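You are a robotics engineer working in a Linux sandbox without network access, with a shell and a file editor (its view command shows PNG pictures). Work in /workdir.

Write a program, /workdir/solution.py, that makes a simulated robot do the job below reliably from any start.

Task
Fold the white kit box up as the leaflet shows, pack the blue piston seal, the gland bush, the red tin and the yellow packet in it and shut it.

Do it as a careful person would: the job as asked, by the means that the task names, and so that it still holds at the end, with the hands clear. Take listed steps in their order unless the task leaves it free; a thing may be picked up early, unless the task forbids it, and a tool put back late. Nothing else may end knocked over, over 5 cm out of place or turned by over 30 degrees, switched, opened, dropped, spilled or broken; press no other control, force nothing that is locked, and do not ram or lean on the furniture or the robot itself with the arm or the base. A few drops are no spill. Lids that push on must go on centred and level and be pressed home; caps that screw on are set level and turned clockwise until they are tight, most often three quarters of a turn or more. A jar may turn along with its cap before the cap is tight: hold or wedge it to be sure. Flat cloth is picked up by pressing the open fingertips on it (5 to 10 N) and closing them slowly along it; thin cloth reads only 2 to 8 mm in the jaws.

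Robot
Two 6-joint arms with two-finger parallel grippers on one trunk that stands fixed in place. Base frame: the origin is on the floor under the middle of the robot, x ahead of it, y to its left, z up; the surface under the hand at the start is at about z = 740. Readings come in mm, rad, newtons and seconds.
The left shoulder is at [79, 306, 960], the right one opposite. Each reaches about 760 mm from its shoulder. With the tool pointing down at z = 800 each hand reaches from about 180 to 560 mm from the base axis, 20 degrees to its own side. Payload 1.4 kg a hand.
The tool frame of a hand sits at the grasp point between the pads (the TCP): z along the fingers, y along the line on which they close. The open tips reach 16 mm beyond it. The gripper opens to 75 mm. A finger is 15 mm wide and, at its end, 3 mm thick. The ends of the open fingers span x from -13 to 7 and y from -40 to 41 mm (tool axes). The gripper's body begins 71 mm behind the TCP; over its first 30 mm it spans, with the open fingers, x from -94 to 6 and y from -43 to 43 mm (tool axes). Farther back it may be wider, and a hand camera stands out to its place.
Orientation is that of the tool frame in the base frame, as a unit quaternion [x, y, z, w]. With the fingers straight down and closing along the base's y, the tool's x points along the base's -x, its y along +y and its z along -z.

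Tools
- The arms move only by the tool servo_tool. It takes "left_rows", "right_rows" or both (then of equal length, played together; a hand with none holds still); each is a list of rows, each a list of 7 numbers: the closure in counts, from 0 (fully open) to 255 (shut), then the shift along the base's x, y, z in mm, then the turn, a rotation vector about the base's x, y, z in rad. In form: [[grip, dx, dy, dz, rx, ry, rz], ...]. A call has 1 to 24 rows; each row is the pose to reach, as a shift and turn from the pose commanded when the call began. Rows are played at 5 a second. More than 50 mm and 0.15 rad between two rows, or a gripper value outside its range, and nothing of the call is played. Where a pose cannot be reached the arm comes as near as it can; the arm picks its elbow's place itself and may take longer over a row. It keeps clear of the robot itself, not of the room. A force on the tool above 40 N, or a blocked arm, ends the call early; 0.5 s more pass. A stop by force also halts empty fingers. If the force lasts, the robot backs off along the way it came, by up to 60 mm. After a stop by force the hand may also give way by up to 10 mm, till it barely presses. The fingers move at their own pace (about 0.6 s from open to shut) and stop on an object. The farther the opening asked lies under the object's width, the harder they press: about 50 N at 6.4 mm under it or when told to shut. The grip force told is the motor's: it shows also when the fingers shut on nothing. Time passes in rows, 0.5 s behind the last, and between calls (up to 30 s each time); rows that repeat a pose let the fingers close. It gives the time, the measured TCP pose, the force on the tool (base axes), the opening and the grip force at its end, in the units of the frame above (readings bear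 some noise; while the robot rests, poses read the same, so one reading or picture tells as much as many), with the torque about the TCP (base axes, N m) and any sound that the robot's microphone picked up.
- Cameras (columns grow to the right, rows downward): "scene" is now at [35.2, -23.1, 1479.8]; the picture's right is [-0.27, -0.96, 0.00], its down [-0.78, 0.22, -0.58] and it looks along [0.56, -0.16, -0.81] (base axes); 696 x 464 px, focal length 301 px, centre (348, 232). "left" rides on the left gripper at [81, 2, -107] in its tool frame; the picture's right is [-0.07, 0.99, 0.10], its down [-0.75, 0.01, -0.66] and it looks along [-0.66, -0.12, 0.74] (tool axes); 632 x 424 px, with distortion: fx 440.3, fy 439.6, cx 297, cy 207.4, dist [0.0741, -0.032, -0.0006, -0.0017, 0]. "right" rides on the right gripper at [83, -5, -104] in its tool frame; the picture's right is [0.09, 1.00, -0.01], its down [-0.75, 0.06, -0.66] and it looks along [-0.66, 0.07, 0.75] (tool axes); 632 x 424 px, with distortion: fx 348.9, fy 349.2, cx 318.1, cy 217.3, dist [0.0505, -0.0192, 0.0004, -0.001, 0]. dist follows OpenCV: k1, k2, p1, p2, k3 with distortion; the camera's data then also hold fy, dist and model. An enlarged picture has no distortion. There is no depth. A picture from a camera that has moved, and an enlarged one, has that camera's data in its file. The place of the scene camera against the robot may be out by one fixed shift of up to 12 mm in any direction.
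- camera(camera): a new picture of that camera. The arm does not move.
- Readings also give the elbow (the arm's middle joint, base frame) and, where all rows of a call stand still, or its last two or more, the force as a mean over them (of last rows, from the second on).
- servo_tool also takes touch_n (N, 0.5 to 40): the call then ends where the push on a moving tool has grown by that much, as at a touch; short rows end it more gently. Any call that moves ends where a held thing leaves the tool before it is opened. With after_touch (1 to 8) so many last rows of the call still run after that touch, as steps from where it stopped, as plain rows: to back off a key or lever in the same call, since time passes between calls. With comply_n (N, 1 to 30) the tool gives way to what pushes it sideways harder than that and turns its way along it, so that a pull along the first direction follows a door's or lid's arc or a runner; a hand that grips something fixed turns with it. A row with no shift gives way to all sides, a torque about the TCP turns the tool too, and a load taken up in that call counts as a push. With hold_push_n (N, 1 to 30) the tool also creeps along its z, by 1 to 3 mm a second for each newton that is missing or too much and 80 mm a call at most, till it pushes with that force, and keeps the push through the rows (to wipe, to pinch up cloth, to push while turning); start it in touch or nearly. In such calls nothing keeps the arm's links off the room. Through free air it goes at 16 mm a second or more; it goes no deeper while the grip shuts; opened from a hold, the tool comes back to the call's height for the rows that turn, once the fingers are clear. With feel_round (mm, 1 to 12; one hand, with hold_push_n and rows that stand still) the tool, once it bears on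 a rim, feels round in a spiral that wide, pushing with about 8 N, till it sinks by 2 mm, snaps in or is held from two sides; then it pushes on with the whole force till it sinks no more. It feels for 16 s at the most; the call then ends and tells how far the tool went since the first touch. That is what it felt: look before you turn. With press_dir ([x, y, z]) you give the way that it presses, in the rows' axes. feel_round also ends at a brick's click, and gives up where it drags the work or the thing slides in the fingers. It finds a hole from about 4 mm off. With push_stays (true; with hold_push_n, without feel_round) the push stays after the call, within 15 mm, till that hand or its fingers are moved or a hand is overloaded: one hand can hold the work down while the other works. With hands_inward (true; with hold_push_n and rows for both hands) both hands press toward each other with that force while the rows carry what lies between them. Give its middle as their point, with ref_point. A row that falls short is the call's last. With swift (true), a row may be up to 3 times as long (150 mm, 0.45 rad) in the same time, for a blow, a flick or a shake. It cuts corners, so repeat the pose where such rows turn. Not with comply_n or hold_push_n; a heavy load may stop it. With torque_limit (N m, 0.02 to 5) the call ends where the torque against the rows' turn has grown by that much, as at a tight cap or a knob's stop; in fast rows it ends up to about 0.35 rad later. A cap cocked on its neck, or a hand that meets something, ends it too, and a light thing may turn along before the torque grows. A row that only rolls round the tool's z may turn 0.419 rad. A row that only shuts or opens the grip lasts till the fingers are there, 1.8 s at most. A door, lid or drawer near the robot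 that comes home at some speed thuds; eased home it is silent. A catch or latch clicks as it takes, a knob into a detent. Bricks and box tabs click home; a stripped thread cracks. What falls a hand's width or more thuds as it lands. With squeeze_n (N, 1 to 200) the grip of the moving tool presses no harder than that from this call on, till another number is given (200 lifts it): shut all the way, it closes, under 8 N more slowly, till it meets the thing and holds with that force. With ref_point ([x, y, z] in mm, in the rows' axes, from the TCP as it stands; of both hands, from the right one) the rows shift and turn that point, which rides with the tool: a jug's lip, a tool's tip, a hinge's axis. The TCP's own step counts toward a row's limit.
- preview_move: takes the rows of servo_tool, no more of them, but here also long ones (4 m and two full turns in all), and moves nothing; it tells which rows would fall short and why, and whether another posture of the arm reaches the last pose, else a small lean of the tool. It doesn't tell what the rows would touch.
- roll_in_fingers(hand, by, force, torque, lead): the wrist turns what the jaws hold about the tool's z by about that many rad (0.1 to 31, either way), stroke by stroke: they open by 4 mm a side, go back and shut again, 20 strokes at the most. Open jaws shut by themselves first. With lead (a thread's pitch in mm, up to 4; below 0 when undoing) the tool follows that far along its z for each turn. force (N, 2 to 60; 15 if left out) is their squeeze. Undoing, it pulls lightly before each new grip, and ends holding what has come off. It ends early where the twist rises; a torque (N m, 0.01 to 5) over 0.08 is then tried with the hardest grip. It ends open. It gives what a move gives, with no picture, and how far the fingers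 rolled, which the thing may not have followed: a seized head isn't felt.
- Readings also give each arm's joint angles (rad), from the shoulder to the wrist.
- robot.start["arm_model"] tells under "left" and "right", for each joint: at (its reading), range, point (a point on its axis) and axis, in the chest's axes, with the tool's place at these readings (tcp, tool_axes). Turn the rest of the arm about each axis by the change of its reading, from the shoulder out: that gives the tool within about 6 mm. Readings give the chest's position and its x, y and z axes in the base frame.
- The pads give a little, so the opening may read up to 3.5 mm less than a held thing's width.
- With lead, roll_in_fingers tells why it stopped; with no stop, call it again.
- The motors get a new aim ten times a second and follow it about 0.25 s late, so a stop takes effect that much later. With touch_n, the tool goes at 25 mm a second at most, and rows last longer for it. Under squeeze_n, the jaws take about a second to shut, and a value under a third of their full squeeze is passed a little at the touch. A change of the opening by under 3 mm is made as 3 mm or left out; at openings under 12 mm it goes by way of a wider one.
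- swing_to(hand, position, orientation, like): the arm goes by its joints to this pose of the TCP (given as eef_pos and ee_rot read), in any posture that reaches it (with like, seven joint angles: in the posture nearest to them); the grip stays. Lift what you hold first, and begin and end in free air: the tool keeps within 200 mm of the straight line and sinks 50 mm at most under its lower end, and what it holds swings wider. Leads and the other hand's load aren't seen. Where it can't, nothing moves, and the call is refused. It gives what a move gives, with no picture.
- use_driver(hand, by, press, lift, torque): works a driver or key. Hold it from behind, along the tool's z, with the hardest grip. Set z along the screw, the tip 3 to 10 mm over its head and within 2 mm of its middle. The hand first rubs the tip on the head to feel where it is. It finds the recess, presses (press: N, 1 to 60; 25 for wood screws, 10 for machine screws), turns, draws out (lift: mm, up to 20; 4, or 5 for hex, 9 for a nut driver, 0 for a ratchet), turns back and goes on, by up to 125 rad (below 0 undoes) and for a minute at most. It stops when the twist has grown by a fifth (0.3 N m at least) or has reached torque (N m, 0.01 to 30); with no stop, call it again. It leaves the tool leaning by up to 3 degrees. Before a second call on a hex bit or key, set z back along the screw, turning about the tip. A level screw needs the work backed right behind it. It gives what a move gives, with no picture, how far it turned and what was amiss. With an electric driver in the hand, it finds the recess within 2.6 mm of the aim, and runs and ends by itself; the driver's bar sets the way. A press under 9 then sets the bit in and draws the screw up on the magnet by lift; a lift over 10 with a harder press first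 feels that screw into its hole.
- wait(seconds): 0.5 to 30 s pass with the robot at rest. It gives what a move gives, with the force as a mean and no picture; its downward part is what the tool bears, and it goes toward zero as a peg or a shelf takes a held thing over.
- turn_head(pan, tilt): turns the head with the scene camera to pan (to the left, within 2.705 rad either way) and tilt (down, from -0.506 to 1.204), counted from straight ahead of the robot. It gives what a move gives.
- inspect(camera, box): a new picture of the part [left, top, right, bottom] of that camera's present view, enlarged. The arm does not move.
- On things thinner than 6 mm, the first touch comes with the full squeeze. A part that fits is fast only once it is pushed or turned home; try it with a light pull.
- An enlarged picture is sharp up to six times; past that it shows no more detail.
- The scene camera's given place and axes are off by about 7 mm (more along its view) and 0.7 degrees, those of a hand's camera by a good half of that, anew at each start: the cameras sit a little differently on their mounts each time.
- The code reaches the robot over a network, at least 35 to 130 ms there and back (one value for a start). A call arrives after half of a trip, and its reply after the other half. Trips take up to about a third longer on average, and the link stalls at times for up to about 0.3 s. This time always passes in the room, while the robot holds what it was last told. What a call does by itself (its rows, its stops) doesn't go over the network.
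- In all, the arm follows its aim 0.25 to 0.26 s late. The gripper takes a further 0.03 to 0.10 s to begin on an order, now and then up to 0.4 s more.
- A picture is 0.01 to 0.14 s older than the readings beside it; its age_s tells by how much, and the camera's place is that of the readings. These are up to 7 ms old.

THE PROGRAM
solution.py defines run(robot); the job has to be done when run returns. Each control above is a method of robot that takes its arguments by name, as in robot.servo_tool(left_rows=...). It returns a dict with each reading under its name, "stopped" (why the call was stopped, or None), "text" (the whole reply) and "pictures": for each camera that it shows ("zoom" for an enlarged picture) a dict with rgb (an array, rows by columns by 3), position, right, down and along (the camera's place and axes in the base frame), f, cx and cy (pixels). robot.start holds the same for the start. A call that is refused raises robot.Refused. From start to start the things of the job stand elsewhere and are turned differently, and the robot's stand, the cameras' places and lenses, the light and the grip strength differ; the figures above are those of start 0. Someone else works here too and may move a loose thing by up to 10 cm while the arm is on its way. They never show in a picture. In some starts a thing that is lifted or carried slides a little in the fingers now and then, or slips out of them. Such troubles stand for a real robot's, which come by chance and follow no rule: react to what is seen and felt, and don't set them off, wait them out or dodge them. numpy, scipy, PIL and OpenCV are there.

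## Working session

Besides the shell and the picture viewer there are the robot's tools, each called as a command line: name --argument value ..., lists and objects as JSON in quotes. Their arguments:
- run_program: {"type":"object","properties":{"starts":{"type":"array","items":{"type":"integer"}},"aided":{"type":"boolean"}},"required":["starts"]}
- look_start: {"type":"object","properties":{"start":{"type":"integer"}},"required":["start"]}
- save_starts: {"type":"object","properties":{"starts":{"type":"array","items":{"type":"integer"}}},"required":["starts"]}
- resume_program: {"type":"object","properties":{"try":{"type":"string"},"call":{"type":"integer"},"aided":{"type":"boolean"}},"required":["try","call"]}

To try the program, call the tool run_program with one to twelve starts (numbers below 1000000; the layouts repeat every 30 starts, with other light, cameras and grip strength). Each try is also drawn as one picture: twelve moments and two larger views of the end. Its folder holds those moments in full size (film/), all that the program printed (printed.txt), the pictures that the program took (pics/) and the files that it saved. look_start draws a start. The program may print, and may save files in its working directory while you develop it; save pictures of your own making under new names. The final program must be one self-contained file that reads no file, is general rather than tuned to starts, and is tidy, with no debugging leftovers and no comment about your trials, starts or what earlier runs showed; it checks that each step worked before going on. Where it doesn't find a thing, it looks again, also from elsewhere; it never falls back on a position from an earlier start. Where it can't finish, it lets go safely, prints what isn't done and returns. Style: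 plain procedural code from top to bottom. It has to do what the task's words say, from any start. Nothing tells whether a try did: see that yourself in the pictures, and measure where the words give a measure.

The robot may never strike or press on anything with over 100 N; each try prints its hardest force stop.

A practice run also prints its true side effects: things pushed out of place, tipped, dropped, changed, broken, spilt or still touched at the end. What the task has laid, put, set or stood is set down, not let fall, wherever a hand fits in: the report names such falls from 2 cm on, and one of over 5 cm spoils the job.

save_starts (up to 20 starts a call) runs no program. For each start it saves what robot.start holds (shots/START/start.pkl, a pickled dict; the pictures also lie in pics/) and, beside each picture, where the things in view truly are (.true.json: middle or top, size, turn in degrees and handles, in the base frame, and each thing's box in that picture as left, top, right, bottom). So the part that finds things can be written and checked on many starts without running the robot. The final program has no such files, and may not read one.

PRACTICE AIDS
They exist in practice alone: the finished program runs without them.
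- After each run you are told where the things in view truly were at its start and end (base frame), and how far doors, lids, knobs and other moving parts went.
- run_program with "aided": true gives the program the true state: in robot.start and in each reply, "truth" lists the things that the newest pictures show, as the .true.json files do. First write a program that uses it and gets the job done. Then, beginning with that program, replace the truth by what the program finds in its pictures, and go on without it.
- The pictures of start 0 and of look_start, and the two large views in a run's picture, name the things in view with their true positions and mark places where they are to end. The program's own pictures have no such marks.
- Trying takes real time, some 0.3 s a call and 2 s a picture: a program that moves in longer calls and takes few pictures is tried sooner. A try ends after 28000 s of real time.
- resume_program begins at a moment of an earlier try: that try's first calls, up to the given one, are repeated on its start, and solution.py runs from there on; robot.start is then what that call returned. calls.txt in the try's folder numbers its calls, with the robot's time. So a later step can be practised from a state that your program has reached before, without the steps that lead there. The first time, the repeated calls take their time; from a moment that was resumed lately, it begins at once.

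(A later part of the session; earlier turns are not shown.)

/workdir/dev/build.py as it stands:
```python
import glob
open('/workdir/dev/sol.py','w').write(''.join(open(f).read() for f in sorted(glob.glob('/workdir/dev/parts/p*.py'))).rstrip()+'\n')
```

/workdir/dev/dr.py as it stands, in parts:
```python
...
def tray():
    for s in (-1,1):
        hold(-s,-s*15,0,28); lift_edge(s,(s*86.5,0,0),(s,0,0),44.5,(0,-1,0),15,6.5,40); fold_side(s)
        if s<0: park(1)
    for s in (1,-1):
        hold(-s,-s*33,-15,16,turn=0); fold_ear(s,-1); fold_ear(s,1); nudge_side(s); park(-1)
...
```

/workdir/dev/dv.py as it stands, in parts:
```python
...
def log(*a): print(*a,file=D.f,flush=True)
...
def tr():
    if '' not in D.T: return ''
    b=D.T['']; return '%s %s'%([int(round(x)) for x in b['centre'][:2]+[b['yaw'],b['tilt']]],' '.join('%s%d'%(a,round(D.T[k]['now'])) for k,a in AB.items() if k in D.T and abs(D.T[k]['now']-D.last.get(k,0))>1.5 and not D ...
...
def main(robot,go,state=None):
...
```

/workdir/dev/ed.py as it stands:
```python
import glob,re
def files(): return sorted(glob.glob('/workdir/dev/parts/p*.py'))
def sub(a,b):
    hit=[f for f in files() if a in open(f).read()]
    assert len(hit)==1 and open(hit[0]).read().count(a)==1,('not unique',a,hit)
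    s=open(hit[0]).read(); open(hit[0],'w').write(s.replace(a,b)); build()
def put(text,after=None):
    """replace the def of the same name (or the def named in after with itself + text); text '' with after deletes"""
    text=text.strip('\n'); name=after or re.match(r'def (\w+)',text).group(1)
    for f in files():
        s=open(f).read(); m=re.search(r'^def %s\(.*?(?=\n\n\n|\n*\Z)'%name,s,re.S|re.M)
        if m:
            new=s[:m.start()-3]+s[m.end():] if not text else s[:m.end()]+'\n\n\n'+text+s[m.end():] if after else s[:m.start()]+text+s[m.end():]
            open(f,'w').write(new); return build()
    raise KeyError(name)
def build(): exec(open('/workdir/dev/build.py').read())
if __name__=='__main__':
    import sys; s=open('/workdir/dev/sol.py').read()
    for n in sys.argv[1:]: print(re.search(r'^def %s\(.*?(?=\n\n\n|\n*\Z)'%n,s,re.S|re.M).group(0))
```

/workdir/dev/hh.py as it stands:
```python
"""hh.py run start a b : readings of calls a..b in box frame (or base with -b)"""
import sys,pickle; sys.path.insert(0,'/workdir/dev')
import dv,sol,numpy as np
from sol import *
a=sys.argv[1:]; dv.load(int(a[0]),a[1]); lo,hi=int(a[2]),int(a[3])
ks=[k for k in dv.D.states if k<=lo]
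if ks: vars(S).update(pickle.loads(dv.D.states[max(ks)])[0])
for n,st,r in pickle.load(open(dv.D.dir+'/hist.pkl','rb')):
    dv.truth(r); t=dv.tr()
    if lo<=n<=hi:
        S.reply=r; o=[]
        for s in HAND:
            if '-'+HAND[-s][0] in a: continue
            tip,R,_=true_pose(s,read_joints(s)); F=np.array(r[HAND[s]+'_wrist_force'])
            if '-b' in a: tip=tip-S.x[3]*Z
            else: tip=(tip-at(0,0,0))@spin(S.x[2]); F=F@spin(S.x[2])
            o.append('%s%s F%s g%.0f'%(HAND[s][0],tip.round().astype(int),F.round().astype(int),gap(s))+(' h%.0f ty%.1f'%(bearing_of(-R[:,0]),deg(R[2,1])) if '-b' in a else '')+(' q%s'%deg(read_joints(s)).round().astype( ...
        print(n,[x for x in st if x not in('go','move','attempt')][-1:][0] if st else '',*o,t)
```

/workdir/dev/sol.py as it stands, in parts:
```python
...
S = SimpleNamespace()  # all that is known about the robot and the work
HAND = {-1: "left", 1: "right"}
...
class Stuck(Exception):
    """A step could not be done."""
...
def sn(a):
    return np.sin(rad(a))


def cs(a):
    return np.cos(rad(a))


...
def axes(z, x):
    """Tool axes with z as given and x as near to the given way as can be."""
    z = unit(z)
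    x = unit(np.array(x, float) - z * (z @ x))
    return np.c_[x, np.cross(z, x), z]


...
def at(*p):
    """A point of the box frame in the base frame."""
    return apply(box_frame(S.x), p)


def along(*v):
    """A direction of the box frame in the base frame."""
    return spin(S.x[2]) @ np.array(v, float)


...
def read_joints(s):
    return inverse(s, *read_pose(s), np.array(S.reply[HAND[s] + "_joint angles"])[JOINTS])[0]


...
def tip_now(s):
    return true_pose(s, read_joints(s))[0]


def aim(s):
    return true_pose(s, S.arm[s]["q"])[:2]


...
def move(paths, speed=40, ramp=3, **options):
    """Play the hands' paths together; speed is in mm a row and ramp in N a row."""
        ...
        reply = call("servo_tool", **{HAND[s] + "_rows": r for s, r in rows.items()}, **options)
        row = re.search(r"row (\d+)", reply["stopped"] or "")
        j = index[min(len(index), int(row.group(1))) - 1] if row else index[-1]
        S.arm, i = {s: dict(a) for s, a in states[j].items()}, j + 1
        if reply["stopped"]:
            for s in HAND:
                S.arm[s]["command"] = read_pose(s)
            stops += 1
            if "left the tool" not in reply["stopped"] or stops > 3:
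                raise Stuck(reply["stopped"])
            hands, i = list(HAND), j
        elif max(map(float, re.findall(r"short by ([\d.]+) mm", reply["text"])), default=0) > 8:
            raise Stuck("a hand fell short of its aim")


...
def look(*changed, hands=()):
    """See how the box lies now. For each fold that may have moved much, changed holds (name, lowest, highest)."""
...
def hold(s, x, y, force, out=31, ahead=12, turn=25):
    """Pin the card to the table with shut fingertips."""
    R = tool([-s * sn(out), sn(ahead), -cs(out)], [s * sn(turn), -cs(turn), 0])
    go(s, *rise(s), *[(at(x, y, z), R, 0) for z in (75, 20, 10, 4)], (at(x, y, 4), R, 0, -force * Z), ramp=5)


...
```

```bash
cd /workdir && python3 dev/hh.py 67 18 168 184 -q; python3 dev/hh.py 67 24 251 300 -q -l | grep -v clear_view | grep -v let_go
```

```text
168 hold l[-135   -1   73] F[ 1  1 -1] g0 q[26 59 54 61 63 14] r[11 21 -1] F[ 1 -2 29] g0 q[ 11  44 102  22  65  11] [416, -118, -105, 0] 
170 lift_edge l[ -63 -147   76] F[3 4 0] g17 q[ 60  32  97  41  94 -30] r[10 21 -1] F[ 1 -1 28] g0 q[ 11  44 102  22  65  11] [416, -118, -105, 0] 
171 lift_edge l[-33 -83  73] F[-2 -1  1] g20 q[ 63  34 101  20 107 -42] r[11 15 -3] F[ 3  4 28] g0 q[ 12  45 102  23  64  11] [417, -118, -105, 0] 
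172 lift_edge l[-35 -80  78] F[ 1  1 -1] g20 q[ 63  34 100  21 108 -42] r[11 15 -3] F[ 2  3 27] g0 q[ 11  45 102  23  64  11] [417, -118, -105, 0] 
173 lift_edge l[ -50 -180   56] F[ 2  3 -1] g20 q[ 69  30 107  33 100 -35] r[ 9 19 -1] F[ 2 -2 30] g0 q[ 11  45 102  22  64  11] [417, -118, -105, 0] 
176 lift_edge l[-33 -80  77] F[-1 -2  0] g20 q[ 62  34 100  21 107 -42] r[11 15 -3] F[ 0  3 27] g0 q[ 11  45 102  23  64  11] [417, -118, -105, 0] 
177 lift_edge l[ -51 -180   54] F[ 2  2 -1] g20 q[ 68  30 107  32 100 -36] r[ 9 20 -1] F[ 2 -2 29] g0 q[ 11  45 102  22  64  11] [417, -118, -105, 0] 
180 lift_edge l[-36 -80  75] F[ 0 -1 -1] g20 q[ 62  35 100  21 107 -42] r[11 16 -3] F[ 2  3 28] g0 q[ 11  45 101  23  64  11] [418, -117, -106, 0] 
181 lift_edge l[ -51 -179   58] F[ 2  2 -1] g20 q[ 68  30 107  33 100 -36] r[ 9 20  0] F[ 1 -1 29] g0 q[ 11  44 102  22  64  11] [418, -117, -106, 0] 
184 lift_edge l[-35 -80  75] F[-1 -1 -1] g20 q[ 62  34 100  20 106 -43] r[11 17 -3] F[ 3  3 26] g0 q[ 11  45 102  22  64  11] [419, -117, -106, 0] 
251 hold l[-135   -1   74] F[-1  0 -1] g0 q[ 8 39 92 43 64  5] [439, 32, -89, 0] 
253 lift_edge l[ -62 -147   78] F[1 2 0] g17 q[ 50  18 119  33  95 -29] [439, 32, -89, 0] 
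254 lift_edge l[-26 -91  67] F[0 0 0] g20 q[ 54  24 121  14 110 -40] [440, 32, -89, 0] 
255 lift_edge l[-29 -86  72] F[ 0  0 -2] g20 q[ 54  23 120  15 110 -41] [440, 32, -89, 0] 
256 lift_edge l[ -51 -180   55] F[ 1  1 -1] g20 q[ 61  20 126  26 102 -33] [440, 32, -89, 0] 
260 look l[ -48 -179   92] F[ 0  0 -1] g34 q[ 61  15 122  34 102 -32] [440, 32, -89, 0] 
262 look l[ -48 -179   92] F[-1  0  0] g34 q[ 61  15 122  34 102 -32] [440, 32, -89, 0] 
267 hold l[-492 -210  221] F[ 2 -1 -1] g34 q[-51   6  99  72  90 -25] [440, 33, -89, 0] 
268 hold l[-492 -210  221] F[ 2 -1 -1] g34 q[-51   6  99  72  90 -25] [440, 33, -89, 0] 
270 lift_edge l[-180 -182  118] F[-2 -1  0] g25 q[ 38  -5 136  41  99 -20] [440, 33, -89, 0] 
271 lift_edge l[ -52 -155   17] F[ -1 -11   0] g20 q[ 57  27 125  18 102 -37] [440, 33, -89, 0] F3 T4 I4
272 lift_edge l[-27 -88  70] F[ 0  0 -1] g19 q[ 54  23 120  15 109 -41] [440, 33, -89, 0] F1 T0 I0
273 lift_edge l[ -49 -178   54] F[ 2  1 -1] g19 q[ 61  20 125  26 102 -33] [440, 33, -89, 0] 
277 look l[ -50 -179   91] F[ 0  0 -1] g33 q[ 61  15 122  34 102 -33] [440, 33, -89, 0] 
279 look l[ -50 -179   91] F[-1  0 -2] g33 q[ 61  15 122  34 102 -33] [440, 33, -89, 0] 
284 hold l[-493 -210  219] F[1 0 0] g33 q[-51   7  99  72  89 -26] [440, 33, -89, 0] 
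285 hold l[-493 -210  219] F[ 2 -1 -1] g33 q[-51   7  99  72  89 -26] [440, 33, -89, 0] 
287 lift_edge l[-179 -183  118] F[-2 -1  0] g24 q[ 38  -5 136  41  98 -20] [440, 33, -89, 0] 
288 lift_edge l[ -55 -154   18] F[ -1 -11  -1] g20 q[ 57  27 125  18 102 -37] [441, 33, -90, 0] RB90 F3 T5 I4
289 lift_edge l[-37 -99  66] F[0 2 0] g19 q[ 54  23 121  18 108 -41] [441, 33, -90, 0] F0 T12 I1
290 lift_edge l[ -53 -177   56] F[1 2 0] g19 q[ 60  19 126  26 102 -33] [441, 33, -90, 0] 
294 look l[ -51 -178   91] F[ 0  1 -1] g33 q[ 61  15 122  34 102 -33] [441, 33, -90, 0] 
296 look l[ -51 -178   91] F[ 0  0 -1] g33 q[ 61  15 122  34 102 -33] [441, 34, -90, 0] 
```

```bash
cd /workdir && cat > solution.py <<'E'
import sys; sys.path.insert(0,'/workdir/dev')
import sol,dv
from dv import *
from sol import above,placed,upright,bearing_of,shoulder,Z,rise,travel,unit,along,at,axes,sn,cs,aim,move,rot,rad,deg
def run(robot): main(robot,go,('067_start24',146))
def go():
    s=-1; length=44.5
    sol.hold(1,-100,50,28,out=42)
    tip, Q, push = *aim(-s), S.arm[-s]["push"]
    def step(*path,**k):
        move({s: list(path), -s: [(tip, Q, None, push - (p[3] * [.4, .4, 0] if len(p) > 3 else 0)) for p in path]},**k)
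    for tilt in (10,18,30,42):
      sol.look()
      out,crease=along(s,0,0),at(s*86.5,-35,0)
      o=[]
      for down,inward in [(3,8),(3,16),(8,8),(8,16),(16,8),(16,16),(16,24)]:
        R = axes(-out * sn(tilt) - Z * cs(tilt), along(0,-1,0))
        origin = crease - 10 * R[:, 1] * np.sign(R[:, 1] @ out); edge = origin + out * length
        try:
            step((edge+14*out+30*Z,R,20),*[(edge + 10 * out + z * Z, R, 20) for z in (20, 12, 6)],(edge + 7 * out, R),*[(edge + d * out, R, 20, -f * out - down * Z) for d, f in [(7, 0), (5,0),(0, down*.7+2), (0, down*.7+4),(0,down*.7+8), (0,down*.7+8)]])
            step((edge, R, 20, -max(inward,down*.7+8)*out-down*Z)); d0=sol.tip_now(s)-edge
            for up in range(2,25,2):
                step((edge, R, 20, -inward*out+up*Z),ramp=8); d=sol.tip_now(s)-edge
                if (d-d0)@out<-15: break
            o.append('%d/%d:%d(%.0f)'%(down,inward,up,d0@out))
            step((edge+25*Z,R,20),ramp=10)
        except sol.Stuck as e: log(e)
      log(tilt,*o,tr())
E
```

```text
(no output)
```

resume_program --try "067_start24" --call 146 --aided true

```text
start 24: the program ran to its end; ended at 349 s after 60 calls; force stops 21, the hardest at 59 N; side effects: none; picture: runs/071_start24/film.png
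truly, at the start (base frame, mm): white kit box middle [436.0, 140.0, 737.0], turned -72.0 degrees; blue piston seal middle [426.0, 407.0, 745.0], turned -107.0 degrees; white kit box inside top [438.0, 141.0, 739.0], turned -72.0 degrees; gland bush middle [540.0, -82.0, 745.0], turned 10.0 degrees; red tin middle [683.0, -3.0, 745.0], turned 155.0 degrees; yellow packet middle [521.0, 332.0, 745.0], turned 76.0 degrees; white kit box left front ear middle [309.0, 214.0, 737.0], turned to -0.0 degrees (shut 90.0, open 0.0); white kit box left side middle [403.0, 244.0, 737.0], turned to 0.0 degrees (shut 90.0, open 0.0); white kit box front wall middle [344.0, 111.0, 737.0], turned to -0.0 degrees (shut 90.0, open 0.0); white kit box wall top middle [319.0, 103.0, 737.0], turned to -0.0 degrees (shut 90.0, open 0.0); white kit box inner wall middle [295.0, 95.0, 737.0], turned to 0.0 degrees (shut 90.0, open 0.0); white kit box left back ear middle [495.0, 273.0, 737.0], turned to 0.0 degrees (shut 90.0, open 0.0); white kit box back wall middle [529.0, 170.0, 737.0], turned to -0.0 degrees (shut 90.0, open 0.0); white kit box right front ear middle [375.0, 6.0, 737.0], turned to -0.0 degrees (shut 90.0, open 0.0); white kit box right side middle [469.0, 36.0, 737.0], turned to 0.0 degrees (shut 90.0, open 0.0); white kit box left lid wing middle [589.0, 292.0, 737.0], turned to 0.0 degrees (shut 90.0, open 0.0)
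truly, at the end (base frame, mm): white kit box middle [504.0, 67.0, 738.0], turned -76.0 degrees; blue piston seal middle [426.0, 407.0, 745.0], turned -107.0 degrees; white kit box inside top [506.0, 68.0, 739.0], turned -76.0 degrees; red tin middle [360.0, 334.0, 745.0], turned -173.0 degrees; yellow packet middle [521.0, 332.0, 745.0], turned 76.0 degrees; white kit box left side middle [478.0, 173.0, 738.0], turned to 0.0 degrees (shut 90.0, open 0.0); white kit box left front ear middle [382.0, 150.0, 738.0], turned to 0.2 degrees (shut 90.0, open 0.0); white kit box left back ear middle [571.0, 196.0, 738.0], turned to 0.4 degrees (shut 90.0, open 0.0); white kit box front wall middle [410.0, 44.0, 738.0], turned to 0.0 degrees (shut 90.0, open 0.0); white kit box inner wall middle [360.0, 32.0, 737.0], turned to 0.2 degrees (shut 90.0, open 0.0); white kit box wall top middle [385.0, 38.0, 738.0], turned to -0.2 degrees (shut 90.0, open 0.0); white kit box right front ear middle [433.0, -62.0, 738.0], turned to 0.0 degrees (shut 90.0, open 0.0); white kit box back wall middle [598.0, 90.0, 738.0], turned to -0.0 degrees (shut 90.0, open 0.0); white kit box left lid wing middle [666.0, 209.0, 738.0], turned to 0.0 degrees (shut 90.0, open 0.0); white kit box right side middle [530.0, -39.0, 738.0], turned to 0.0 degrees (shut 90.0, open 0.0); white kit box lid middle [687.0, 112.0, 737.0], turned to 0.0 degrees (shut 90.0, open 0.0)
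truly, parts that move: white kit box left front ear turns from 90 (shut) to 0 (open) degrees: -0 at the start, -0 to 0.2 on the way, 0.2 at the end; white kit box left side turns from 90 (shut) to 0 (open) degrees: 0 at the start, 0 to 0 on the way, 0 at the end; white kit box front wall turns from 90 (shut) to 0 (open) degrees: -0 at the start, -0 to 0.1 on the way, 0 at the end; white kit box wall top turns from 90 (shut) to 0 (open) degrees: -0 at the start, -0.3 to -0 on the way, -0.2 at the end; white kit box inner wall turns from 90 (shut) to 0 (open) degrees: 0 at the start, 0 to 0.3 on the way, 0.2 at the end; white kit box left back ear turns from 90 (shut) to 0 (open) degrees: 0 at the start, 0 to 0.4 on the way, 0.4 at the end; white kit box back wall turns from 90 (shut) to 0 (open) degrees: -0 at the start, -0 to -0 on the way, -0 at the end; white kit box right front ear turns from 90 (shut) to 0 (open) degrees: -0 at the start, -0 to -0 on the way, 0 at the end
while letting go: it found no way there; nothing moved
```

```bash
cd /workdir && cat runs/071_start24/log.txt | cut -c1-220
```

```text
STOP 168 stopped in row 20 (left hand): the arm was blocked (hand on something outside); the commanded pose is now the 
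stopped in row 20 (left hand): the arm was blocked (hand on something outside); the commanded pose is now the measured one
STOP 173 stopped in row 4 (right hand): the arm was blocked (hand on something outside); the commanded pose is now the 
stopped in row 4 (right hand): the arm was blocked (hand on something outside); the commanded pose is now the measured one
NOTE 176 left hand out of reach, approached as far as the arm can: row 1 (row 1: the arm would meet the other arm; short by 10.0 mm and 0.035 rad)
a hand fell short of its aim
10 3/8:4(-9) 3/16:2(-32) 8/8:6(-30) 8/16:2(-33) 16/16:2(-36) [475, 17, -69, 0] 
STOP 184 stopped in row 17 (right hand): the force on the tool passed its limit at 46 N (the readings are from after th
stopped in row 17 (right hand): the force on the tool passed its limit at 46 N (the readings are from after the stop); the commanded pose is now the measured one
STOP 185 stopped in row 4 (right hand): the force on the tool passed its limit at 50 N (the readings are from after the
stopped in row 4 (right hand): the force on the tool passed its limit at 50 N (the readings are from after the stop); the commanded pose is now the measured one
STOP 186 stopped in row 4 (right hand): the force on the tool passed its limit at 51 N (the readings are from after the
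stopped in row 4 (right hand): the force on the tool passed its limit at 51 N (the readings are from after the stop); the commanded pose is now the measured one
STOP 187 stopped in row 5 (right hand): the force on the tool passed its limit at 59 N (the readings are from after the
stopped in row 5 (right hand): the force on the tool passed its limit at 59 N (the readings are from after the stop); the commanded pose is now the measured one
STOP 188 stopped in row 5 (right hand): the force on the tool passed its limit at 46 N (the readings are from after the
stopped in row 5 (right hand): the force on the tool passed its limit at 46 N (the readings are from after the stop); the commanded pose is now the measured one
STOP 189 stopped in row 5 (right hand): the force on the tool passed its limit at 48 N (the readings are from after the
stopped in row 5 (right hand): the force on the tool passed its limit at 48 N (the readings are from after the stop); the commanded pose is now the measured one
STOP 190 stopped in row 5 (right hand): the force on the tool passed its limit at 46 N (the readings are from after the
stopped in row 5 (right hand): the force on the tool passed its limit at 46 N (the readings are from after the stop); the commanded pose is now the measured one
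18 [496, 43, -72, 0] 
STOP 192 stopped in row 6 (right hand): the force on the tool passed its limit at 49 N (the readings are from after the
stopped in row 6 (right hand): the force on the tool passed its limit at 49 N (the readings are from after the stop); the commanded pose is now the measured one
STOP 193 stopped in row 6 (right hand): the force on the tool passed its limit at 48 N (the readings are from after the
stopped in row 6 (right hand): the force on the tool passed its limit at 48 N (the readings are from after the stop); the commanded pose is now the measured one
STOP 194 stopped in row 5 (right hand): the force on the tool passed its limit at 50 N (the readings are from after the
stopped in row 5 (right hand): the force on the tool passed its limit at 50 N (the readings are from after the stop); the commanded pose is now the measured one
STOP 195 stopped in row 6 (right hand): the force on the tool passed its limit at 47 N (the readings are from after the
stopped in row 6 (right hand): the force on the tool passed its limit at 47 N (the readings are from after the stop); the commanded pose is now the measured one
STOP 196 stopped in row 6 (right hand): the force on the tool passed its limit at 54 N (the readings are from after the
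stopped in row 6 (right hand): the force on the tool passed its limit at 54 N (the readings are from after the stop); the commanded pose is now the measured one
STOP 197 stopped in row 5 (right hand): the force on the tool passed its limit at 48 N (the readings are from after the
stopped in row 5 (right hand): the force on the tool passed its limit at 48 N (the readings are from after the stop); the commanded pose is now the measured one
STOP 198 stopped in row 6 (right hand): the force on the tool passed its limit at 50 N (the readings are from after the
stopped in row 6 (right hand): the force on the tool passed its limit at 50 N (the readings are from after the stop); the commanded pose is now the measured one
30 [503, 62, -75, 0] 
STOP 200 stopped in row 6 (right hand): the force on the tool passed its limit at 49 N (the readings are from after the
stopped in row 6 (right hand): the force on the tool passed its limit at 49 N (the readings are from after the stop); the commanded pose is now the measured one
STOP 201 stopped in row 6 (right hand): the force on the tool passed its limit at 51 N (the readings are from after the
stopped in row 6 (right hand): the force on the tool passed its limit at 51 N (the readings are from after the stop); the commanded pose is now the measured one
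STOP 202 stopped in row 6 (right hand): the force on the tool passed its limit at 53 N (the readings are from after the
stopped in row 6 (right hand): the force on the tool passed its limit at 53 N (the readings are from after the stop); the commanded pose is now the measured one
STOP 203 stopped in row 6 (right hand): the force on the tool passed its limit at 52 N (the readings are from after the
stopped in row 6 (right hand): the force on the tool passed its limit at 52 N (the readings are from after the stop); the commanded pose is now the measured one
STOP 204 stopped in row 6 (right hand): the force on the tool passed its limit at 53 N (the readings are from after the
stopped in row 6 (right hand): the force on the tool passed its limit at 53 N (the readings are from after the stop); the commanded pose is now the measured one
STOP 205 stopped in row 6 (right hand): the force on the tool passed its limit at 54 N (the readings are from after the
stopped in row 6 (right hand): the force on the tool passed its limit at 54 N (the readings are from after the stop); the commanded pose is now the measured one
STOP 206 stopped in row 6 (right hand): the force on the tool passed its limit at 56 N (the readings are from after the
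stopped in row 6 (right hand): the force on the tool passed its limit at 56 N (the readings are from after the stop); the commanded pose is now the measured one
42 [504, 67, -76, 0] 
206 end real119 t349 [504, 67, -76, 0] 
```

```bash
cd /workdir && python3 - <<'E'
import sys; sys.path.insert(0,'dev')
from ed import *
sub('''            if "left the tool" not in reply["stopped"] or stops > 3:
                raise Stuck(reply["stopped"])''','''            if "left the tool" not in reply["stopped"] or stops > 3:
                for s in HAND:
                    S.arm[s].update(q=read_joints(s), push=0 * Z)
                raise Stuck(reply["stopped"])''')
s=open('solution.py').read()
s=s.replace("sol.hold(1,-100,50,28,out=42)","sol.hold(1,-98,0,28,out=36)").replace("s*86.5,-35,0","s*86.5,0,0").replace(",R,20",",R,14").replace("R, 20","R, 14").replace("crease - 10 *","crease - 7 *").replace("except sol.Stuck as e: log(e)","except sol.Stuck as e: log(tilt,*o); raise").replace("for tilt in (10,18,30,42)","for tilt in (18,30,10,42)")
open('solution.py','w').write(s)
E
```

```text
(no output)
```

resume_program --try "067_start24" --call 146 --aided true

```text
start 24: the program ran to its end; ended at 244 s after 1 calls; force stops 0; side effects: none; picture: runs/072_start24/film.png
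truly, at the start (base frame, mm): white kit box middle [436.0, 140.0, 737.0], turned -72.0 degrees; blue piston seal middle [426.0, 407.0, 745.0], turned -107.0 degrees; white kit box inside top [438.0, 141.0, 739.0], turned -72.0 degrees; gland bush middle [540.0, -82.0, 745.0], turned 10.0 degrees; red tin middle [683.0, -3.0, 745.0], turned 155.0 degrees; yellow packet middle [521.0, 332.0, 745.0], turned 76.0 degrees; white kit box left front ear middle [309.0, 214.0, 737.0], turned to -0.0 degrees (shut 90.0, open 0.0); white kit box left side middle [403.0, 244.0, 737.0], turned to 0.0 degrees (shut 90.0, open 0.0); white kit box front wall middle [344.0, 111.0, 737.0], turned to -0.0 degrees (shut 90.0, open 0.0); white kit box wall top middle [319.0, 103.0, 737.0], turned to -0.0 degrees (shut 90.0, open 0.0); white kit box inner wall middle [295.0, 95.0, 737.0], turned to 0.0 degrees (shut 90.0, open 0.0); white kit box left back ear middle [495.0, 273.0, 737.0], turned to 0.0 degrees (shut 90.0, open 0.0); white kit box back wall middle [529.0, 170.0, 737.0], turned to -0.0 degrees (shut 90.0, open 0.0); white kit box right front ear middle [375.0, 6.0, 737.0], turned to -0.0 degrees (shut 90.0, open 0.0); white kit box right side middle [469.0, 36.0, 737.0], turned to 0.0 degrees (shut 90.0, open 0.0); white kit box left lid wing middle [589.0, 292.0, 737.0], turned to 0.0 degrees (shut 90.0, open 0.0)
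truly, at the end (base frame, mm): white kit box middle [440.0, 31.0, 738.0], turned -89.0 degrees; blue piston seal middle [426.0, 407.0, 745.0], turned -107.0 degrees; white kit box inside top [441.0, 31.0, 739.0], turned -89.0 degrees; gland bush middle [443.0, -213.0, 745.0], turned -1.0 degrees; red tin middle [360.0, 334.0, 745.0], turned -173.0 degrees; yellow packet middle [521.0, 332.0, 745.0], turned 76.0 degrees; white kit box left side middle [438.0, 140.0, 738.0], turned to 0.0 degrees (shut 90.0, open 0.0); white kit box left back ear middle [534.0, 142.0, 738.0], turned to 0.0 degrees (shut 90.0, open 0.0); white kit box left front ear middle [339.0, 139.0, 738.0], turned to -0.0 degrees (shut 90.0, open 0.0); white kit box back wall middle [536.0, 33.0, 738.0], turned to -0.0 degrees (shut 90.0, open 0.0); white kit box front wall middle [343.0, 30.0, 738.0], turned to 0.0 degrees (shut 90.0, open 0.0); white kit box wall top middle [317.0, 29.0, 738.0], turned to 0.0 degrees (shut 90.0, open 0.0); white kit box inner wall middle [292.0, 29.0, 738.0], turned to 0.0 degrees (shut 90.0, open 0.0); white kit box left lid wing middle [629.0, 133.0, 738.0], turned to 0.0 degrees (shut 90.0, open 0.0); white kit box right side middle [441.0, -78.0, 738.0], turned to 0.1 degrees (shut 90.0, open 0.0); white kit box lid middle [628.0, 34.0, 738.0], turned to 0.0 degrees (shut 90.0, open 0.0)
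truly, parts that move: white kit box left front ear turns from 90 (shut) to 0 (open) degrees: -0 at the start, -0 to -0 on the way, -0 at the end; white kit box left side turns from 90 (shut) to 0 (open) degrees: 0 at the start, 0 to 0 on the way, 0 at the end; white kit box front wall turns from 90 (shut) to 0 (open) degrees: -0 at the start, -0 to -0 on the way, 0 at the end; white kit box wall top turns from 90 (shut) to 0 (open) degrees: -0 at the start, -0 to -0 on the way, 0 at the end; white kit box inner wall turns from 90 (shut) to 0 (open) degrees: 0 at the start, 0 to 0 on the way, 0 at the end; white kit box left back ear turns from 90 (shut) to 0 (open) degrees: 0 at the start, 0 to 0 on the way, 0 at the end; white kit box back wall turns from 90 (shut) to 0 (open) degrees: -0 at the start, -0 to -0 on the way, -0 at the end; white kit box right front ear turns from 90 (shut) to 0 (open) degrees: -0 at the start, -0 to -0 on the way, 0 at the end
```

```bash
cd /workdir && cat runs/072_start24/log.txt | cut -c1-220 | head -20
```

```text
NOTE 147 right hand out of reach, approached as far as the arm can: row 17 (row 17: the arm would meet the other arm; short by 9.0 mm and 0.017 rad)
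STUCK a hand fell short of its aim ['hold', 'go', 'move']
147 end real4 t244 [440, 31, -89, 0] 
```

```bash
cd /workdir && sed -i 's/    sol.hold(1,-98,0,28,out=36)/    sol.go(-1,(at(-230,0,80),sol.tool([.4,0,-1]))); sol.hold(1,-95,0,28,out=38,turn=0,ahead=0)/' solution.py
```

```text
(no output)
```

resume_program --try "067_start24" --call 146 --aided true

```text
start 24: the program ran to its end; ended at 293 s after 37 calls; force stops 1, the hardest at 40 N; side effects: sk box left side is still touched; picture: runs/073_start24/film.png
truly, at the start (base frame, mm): white kit box middle [436.0, 140.0, 737.0], turned -72.0 degrees; blue piston seal middle [426.0, 407.0, 745.0], turned -107.0 degrees; white kit box inside top [438.0, 141.0, 739.0], turned -72.0 degrees; gland bush middle [540.0, -82.0, 745.0], turned 10.0 degrees; red tin middle [683.0, -3.0, 745.0], turned 155.0 degrees; yellow packet middle [521.0, 332.0, 745.0], turned 76.0 degrees; white kit box left front ear middle [309.0, 214.0, 737.0], turned to -0.0 degrees (shut 90.0, open 0.0); white kit box left side middle [403.0, 244.0, 737.0], turned to 0.0 degrees (shut 90.0, open 0.0); white kit box front wall middle [344.0, 111.0, 737.0], turned to -0.0 degrees (shut 90.0, open 0.0); white kit box wall top middle [319.0, 103.0, 737.0], turned to -0.0 degrees (shut 90.0, open 0.0); white kit box inner wall middle [295.0, 95.0, 737.0], turned to 0.0 degrees (shut 90.0, open 0.0); white kit box left back ear middle [495.0, 273.0, 737.0], turned to 0.0 degrees (shut 90.0, open 0.0); white kit box back wall middle [529.0, 170.0, 737.0], turned to -0.0 degrees (shut 90.0, open 0.0); white kit box right front ear middle [375.0, 6.0, 737.0], turned to -0.0 degrees (shut 90.0, open 0.0);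 white kit box right side middle [469.0, 36.0, 737.0], turned to 0.0 degrees (shut 90.0, open 0.0); white kit box left lid wing middle [589.0, 292.0, 737.0], turned to 0.0 degrees (shut 90.0, open 0.0)
truly, at the end (base frame, mm): white kit box middle [439.0, 30.0, 737.0], turned -89.0 degrees; blue piston seal middle [426.0, 407.0, 745.0], turned -107.0 degrees; white kit box inside top [440.0, 30.0, 739.0], turned -89.0 degrees; red tin middle [360.0, 334.0, 745.0], turned -173.0 degrees; yellow packet middle [521.0, 332.0, 745.0], turned 76.0 degrees; white kit box left side middle [437.0, 139.0, 737.0], turned to 0.0 degrees (shut 90.0, open 0.0); white kit box left back ear middle [533.0, 140.0, 738.0], turned to 1.4 degrees (shut 90.0, open 0.0); white kit box left front ear middle [338.0, 137.0, 738.0], turned to 1.2 degrees (shut 90.0, open 0.0); white kit box front wall middle [342.0, 28.0, 738.0], turned to 0.2 degrees (shut 90.0, open 0.0); white kit box back wall middle [535.0, 31.0, 737.0], turned to 0.0 degrees (shut 90.0, open 0.0); white kit box wall top middle [316.0, 28.0, 738.0], turned to 0.0 degrees (shut 90.0, open 0.0); white kit box inner wall middle [290.0, 28.0, 738.0], turned to 0.0 degrees (shut 90.0, open 0.0); white kit box right side middle [440.0, -79.0, 738.0], turned to 0.1 degrees (shut 90.0, open 0.0); white kit box left lid wing middle [628.0, 132.0, 738.0], turned to 0.1 degrees (shut 90.0, open 0.0); white kit box lid middle [627.0, 33.0, 737.0], turned to -0.0 degrees (shut 90.0, open 0.0); white kit box right back ear middle [536.0, -78.0, 738.0], turned to 0.1 degrees (shut 90.0, open 0.0)
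truly, parts that move: white kit box left front ear turns from 90 (shut) to 0 (open) degrees: -0 at the start, -0 to 1.9 on the way, 1.2 at the end; white kit box left side turns from 90 (shut) to 0 (open) degrees: 0 at the start, 0 to 3.9 on the way, 0 at the end; white kit box front wall turns from 90 (shut) to 0 (open) degrees: -0 at the start, -0 to 0.2 on the way, 0.2 at the end; white kit box wall top turns from 90 (shut) to 0 (open) degrees: -0 at the start, -0 to -0 on the way, 0 at the end; white kit box inner wall turns from 90 (shut) to 0 (open) degrees: 0 at the start, 0 to 0 on the way, 0 at the end; white kit box left back ear turns from 90 (shut) to 0 (open) degrees: 0 at the start, 0 to 1.8 on the way, 1.4 at the end; white kit box back wall turns from 90 (shut) to 0 (open) degrees: -0 at the start, -0 to 0.1 on the way, 0 at the end; white kit box right front ear turns from 90 (shut) to 0 (open) degrees: -0 at the start, -0 to -0 on the way, 0 at the end
```

```bash
cd /workdir && cat runs/073_start24/log.txt | cut -c1-220 | head -20
```

```text
NOTE 177 left hand out of reach, approached as far as the arm can: row 1 (row 1: the arm would meet the other arm; short by 6.0 mm and 0.017 rad)
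NOTE 178 left hand out of reach, approached as far as the arm can: row 1 (row 1: the arm would meet the other arm; short by 7.0 mm and 0.017 rad)
NOTE 179 left hand out of reach, approached as far as the arm can: row 1 (row 1: the arm would meet the other arm; short by 6.0 mm and 0.017 rad)
NOTE 180 left hand out of reach, approached as far as the arm can: row 1 (row 1: the arm would meet the other arm; short by 7.0 mm and 0.017 rad)
STOP 183 stopped in row 21 (left hand): the force on the tool passed its limit at 40 N (the readings are from after the
18 3/8:4(-6) 3/16:10(-9) 8/8:10(-8) 8/16:18(-9)
STUCK stopped in row 21 (left hand): the force on the tool passed its limit at 40 N (the readings are from after the stop); the commanded pose is now the measured one ['step', 'move']
183 end real73 t293 [439, 30, -89, 0] 
```

```bash
cd /workdir && sed -i 's/out=38,turn=0/out=46,turn=0/; s/for tilt in (18,30,10,42)/for tilt in (12,20,28,36)/; s/for down,inward in .*:/for down,inward in [(7,11),(7,16),(10,11),(10,16),(10,20)]:/; s/range(2,25,2)/range(4,23,3)/' solution.py
```

```text
(no output)
```

resume_program --try "067_start24" --call 146 --aided true

```text
start 24: the program ran to its end; ended at 296 s after 37 calls; force stops 0; side effects: sk box left side is still touched; picture: runs/074_start24/film.png
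truly, at the start (base frame, mm): white kit box middle [436.0, 140.0, 737.0], turned -72.0 degrees; blue piston seal middle [426.0, 407.0, 745.0], turned -107.0 degrees; white kit box inside top [438.0, 141.0, 739.0], turned -72.0 degrees; gland bush middle [540.0, -82.0, 745.0], turned 10.0 degrees; red tin middle [683.0, -3.0, 745.0], turned 155.0 degrees; yellow packet middle [521.0, 332.0, 745.0], turned 76.0 degrees; white kit box left front ear middle [309.0, 214.0, 737.0], turned to -0.0 degrees (shut 90.0, open 0.0); white kit box left side middle [403.0, 244.0, 737.0], turned to 0.0 degrees (shut 90.0, open 0.0); white kit box front wall middle [344.0, 111.0, 737.0], turned to -0.0 degrees (shut 90.0, open 0.0); white kit box wall top middle [319.0, 103.0, 737.0], turned to -0.0 degrees (shut 90.0, open 0.0); white kit box inner wall middle [295.0, 95.0, 737.0], turned to 0.0 degrees (shut 90.0, open 0.0); white kit box left back ear middle [495.0, 273.0, 737.0], turned to 0.0 degrees (shut 90.0, open 0.0); white kit box back wall middle [529.0, 170.0, 737.0], turned to -0.0 degrees (shut 90.0, open 0.0); white kit box right front ear middle [375.0, 6.0, 737.0], turned to -0.0 degrees (shut 90.0, open 0.0); white kit box right side middle [469.0, 36.0, 737.0], turned to 0.0 degrees (shut 90.0, open 0.0); white kit box left lid wing middle [589.0, 292.0, 737.0], turned to 0.0 degrees (shut 90.0, open 0.0)
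truly, at the end (base frame, mm): white kit box middle [440.0, 30.0, 738.0], turned -89.0 degrees; blue piston seal middle [426.0, 407.0, 745.0], turned -107.0 degrees; white kit box inside top [442.0, 30.0, 740.0], turned -89.0 degrees; red tin middle [360.0, 334.0, 745.0], turned -173.0 degrees; yellow packet middle [521.0, 332.0, 745.0], turned 76.0 degrees; white kit box left side middle [438.0, 139.0, 738.0], turned to 0.9 degrees (shut 90.0, open 0.0); white kit box left back ear middle [534.0, 140.0, 738.0], turned to 1.0 degrees (shut 90.0, open 0.0); white kit box left front ear middle [339.0, 137.0, 738.0], turned to 0.7 degrees (shut 90.0, open 0.0); white kit box back wall middle [537.0, 31.0, 739.0], turned to 0.2 degrees (shut 90.0, open 0.0); white kit box front wall middle [343.0, 28.0, 739.0], turned to 0.1 degrees (shut 90.0, open 0.0); white kit box wall top middle [318.0, 27.0, 739.0], turned to 0.0 degrees (shut 90.0, open 0.0); white kit box inner wall middle [292.0, 27.0, 739.0], turned to 0.0 degrees (shut 90.0, open 0.0); white kit box right side middle [442.0, -79.0, 740.0], turned to 0.1 degrees (shut 90.0, open 0.0); white kit box left lid wing middle [629.0, 132.0, 738.0], turned to 0.1 degrees (shut 90.0, open 0.0); white kit box lid middle [628.0, 33.0, 739.0], turned to -0.0 degrees (shut 90.0, open 0.0); white kit box right back ear middle [538.0, -77.0, 740.0], turned to 0.1 degrees (shut 90.0, open 0.0)
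truly, parts that move: white kit box left front ear turns from 90 (shut) to 0 (open) degrees: -0 at the start, -0 to 0.8 on the way, 0.7 at the end; white kit box left side turns from 90 (shut) to 0 (open) degrees: 0 at the start, 0 to 16.9 on the way, 0.9 at the end; white kit box front wall turns from 90 (shut) to 0 (open) degrees: -0 at the start, -0 to 0.1 on the way, 0.1 at the end; white kit box wall top turns from 90 (shut) to 0 (open) degrees: -0 at the start, -0 to -0 on the way, 0 at the end; white kit box inner wall turns from 90 (shut) to 0 (open) degrees: 0 at the start, 0 to 0 on the way, 0 at the end; white kit box left back ear turns from 90 (shut) to 0 (open) degrees: 0 at the start, 0 to 1 on the way, 1 at the end; white kit box back wall turns from 90 (shut) to 0 (open) degrees: -0 at the start, -0 to 0.3 on the way, 0.2 at the end; white kit box right front ear turns from 90 (shut) to 0 (open) degrees: -0 at the start, -0 to -0 on the way, 0 at the end
```

```bash
cd /workdir && grep -v NOTE runs/074_start24/log.txt | cut -c1-220 | head -20; grep -c NOTE runs/074_start24/log.txt
```

```text
12 7/11:13(-7) 7/16:16(-8) 10/11:13(-8) 10/16:16(-8)
STUCK a hand fell short of its aim ['step', 'move']
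183 end real76 t296 [440, 30, -89, 1] 
2
```

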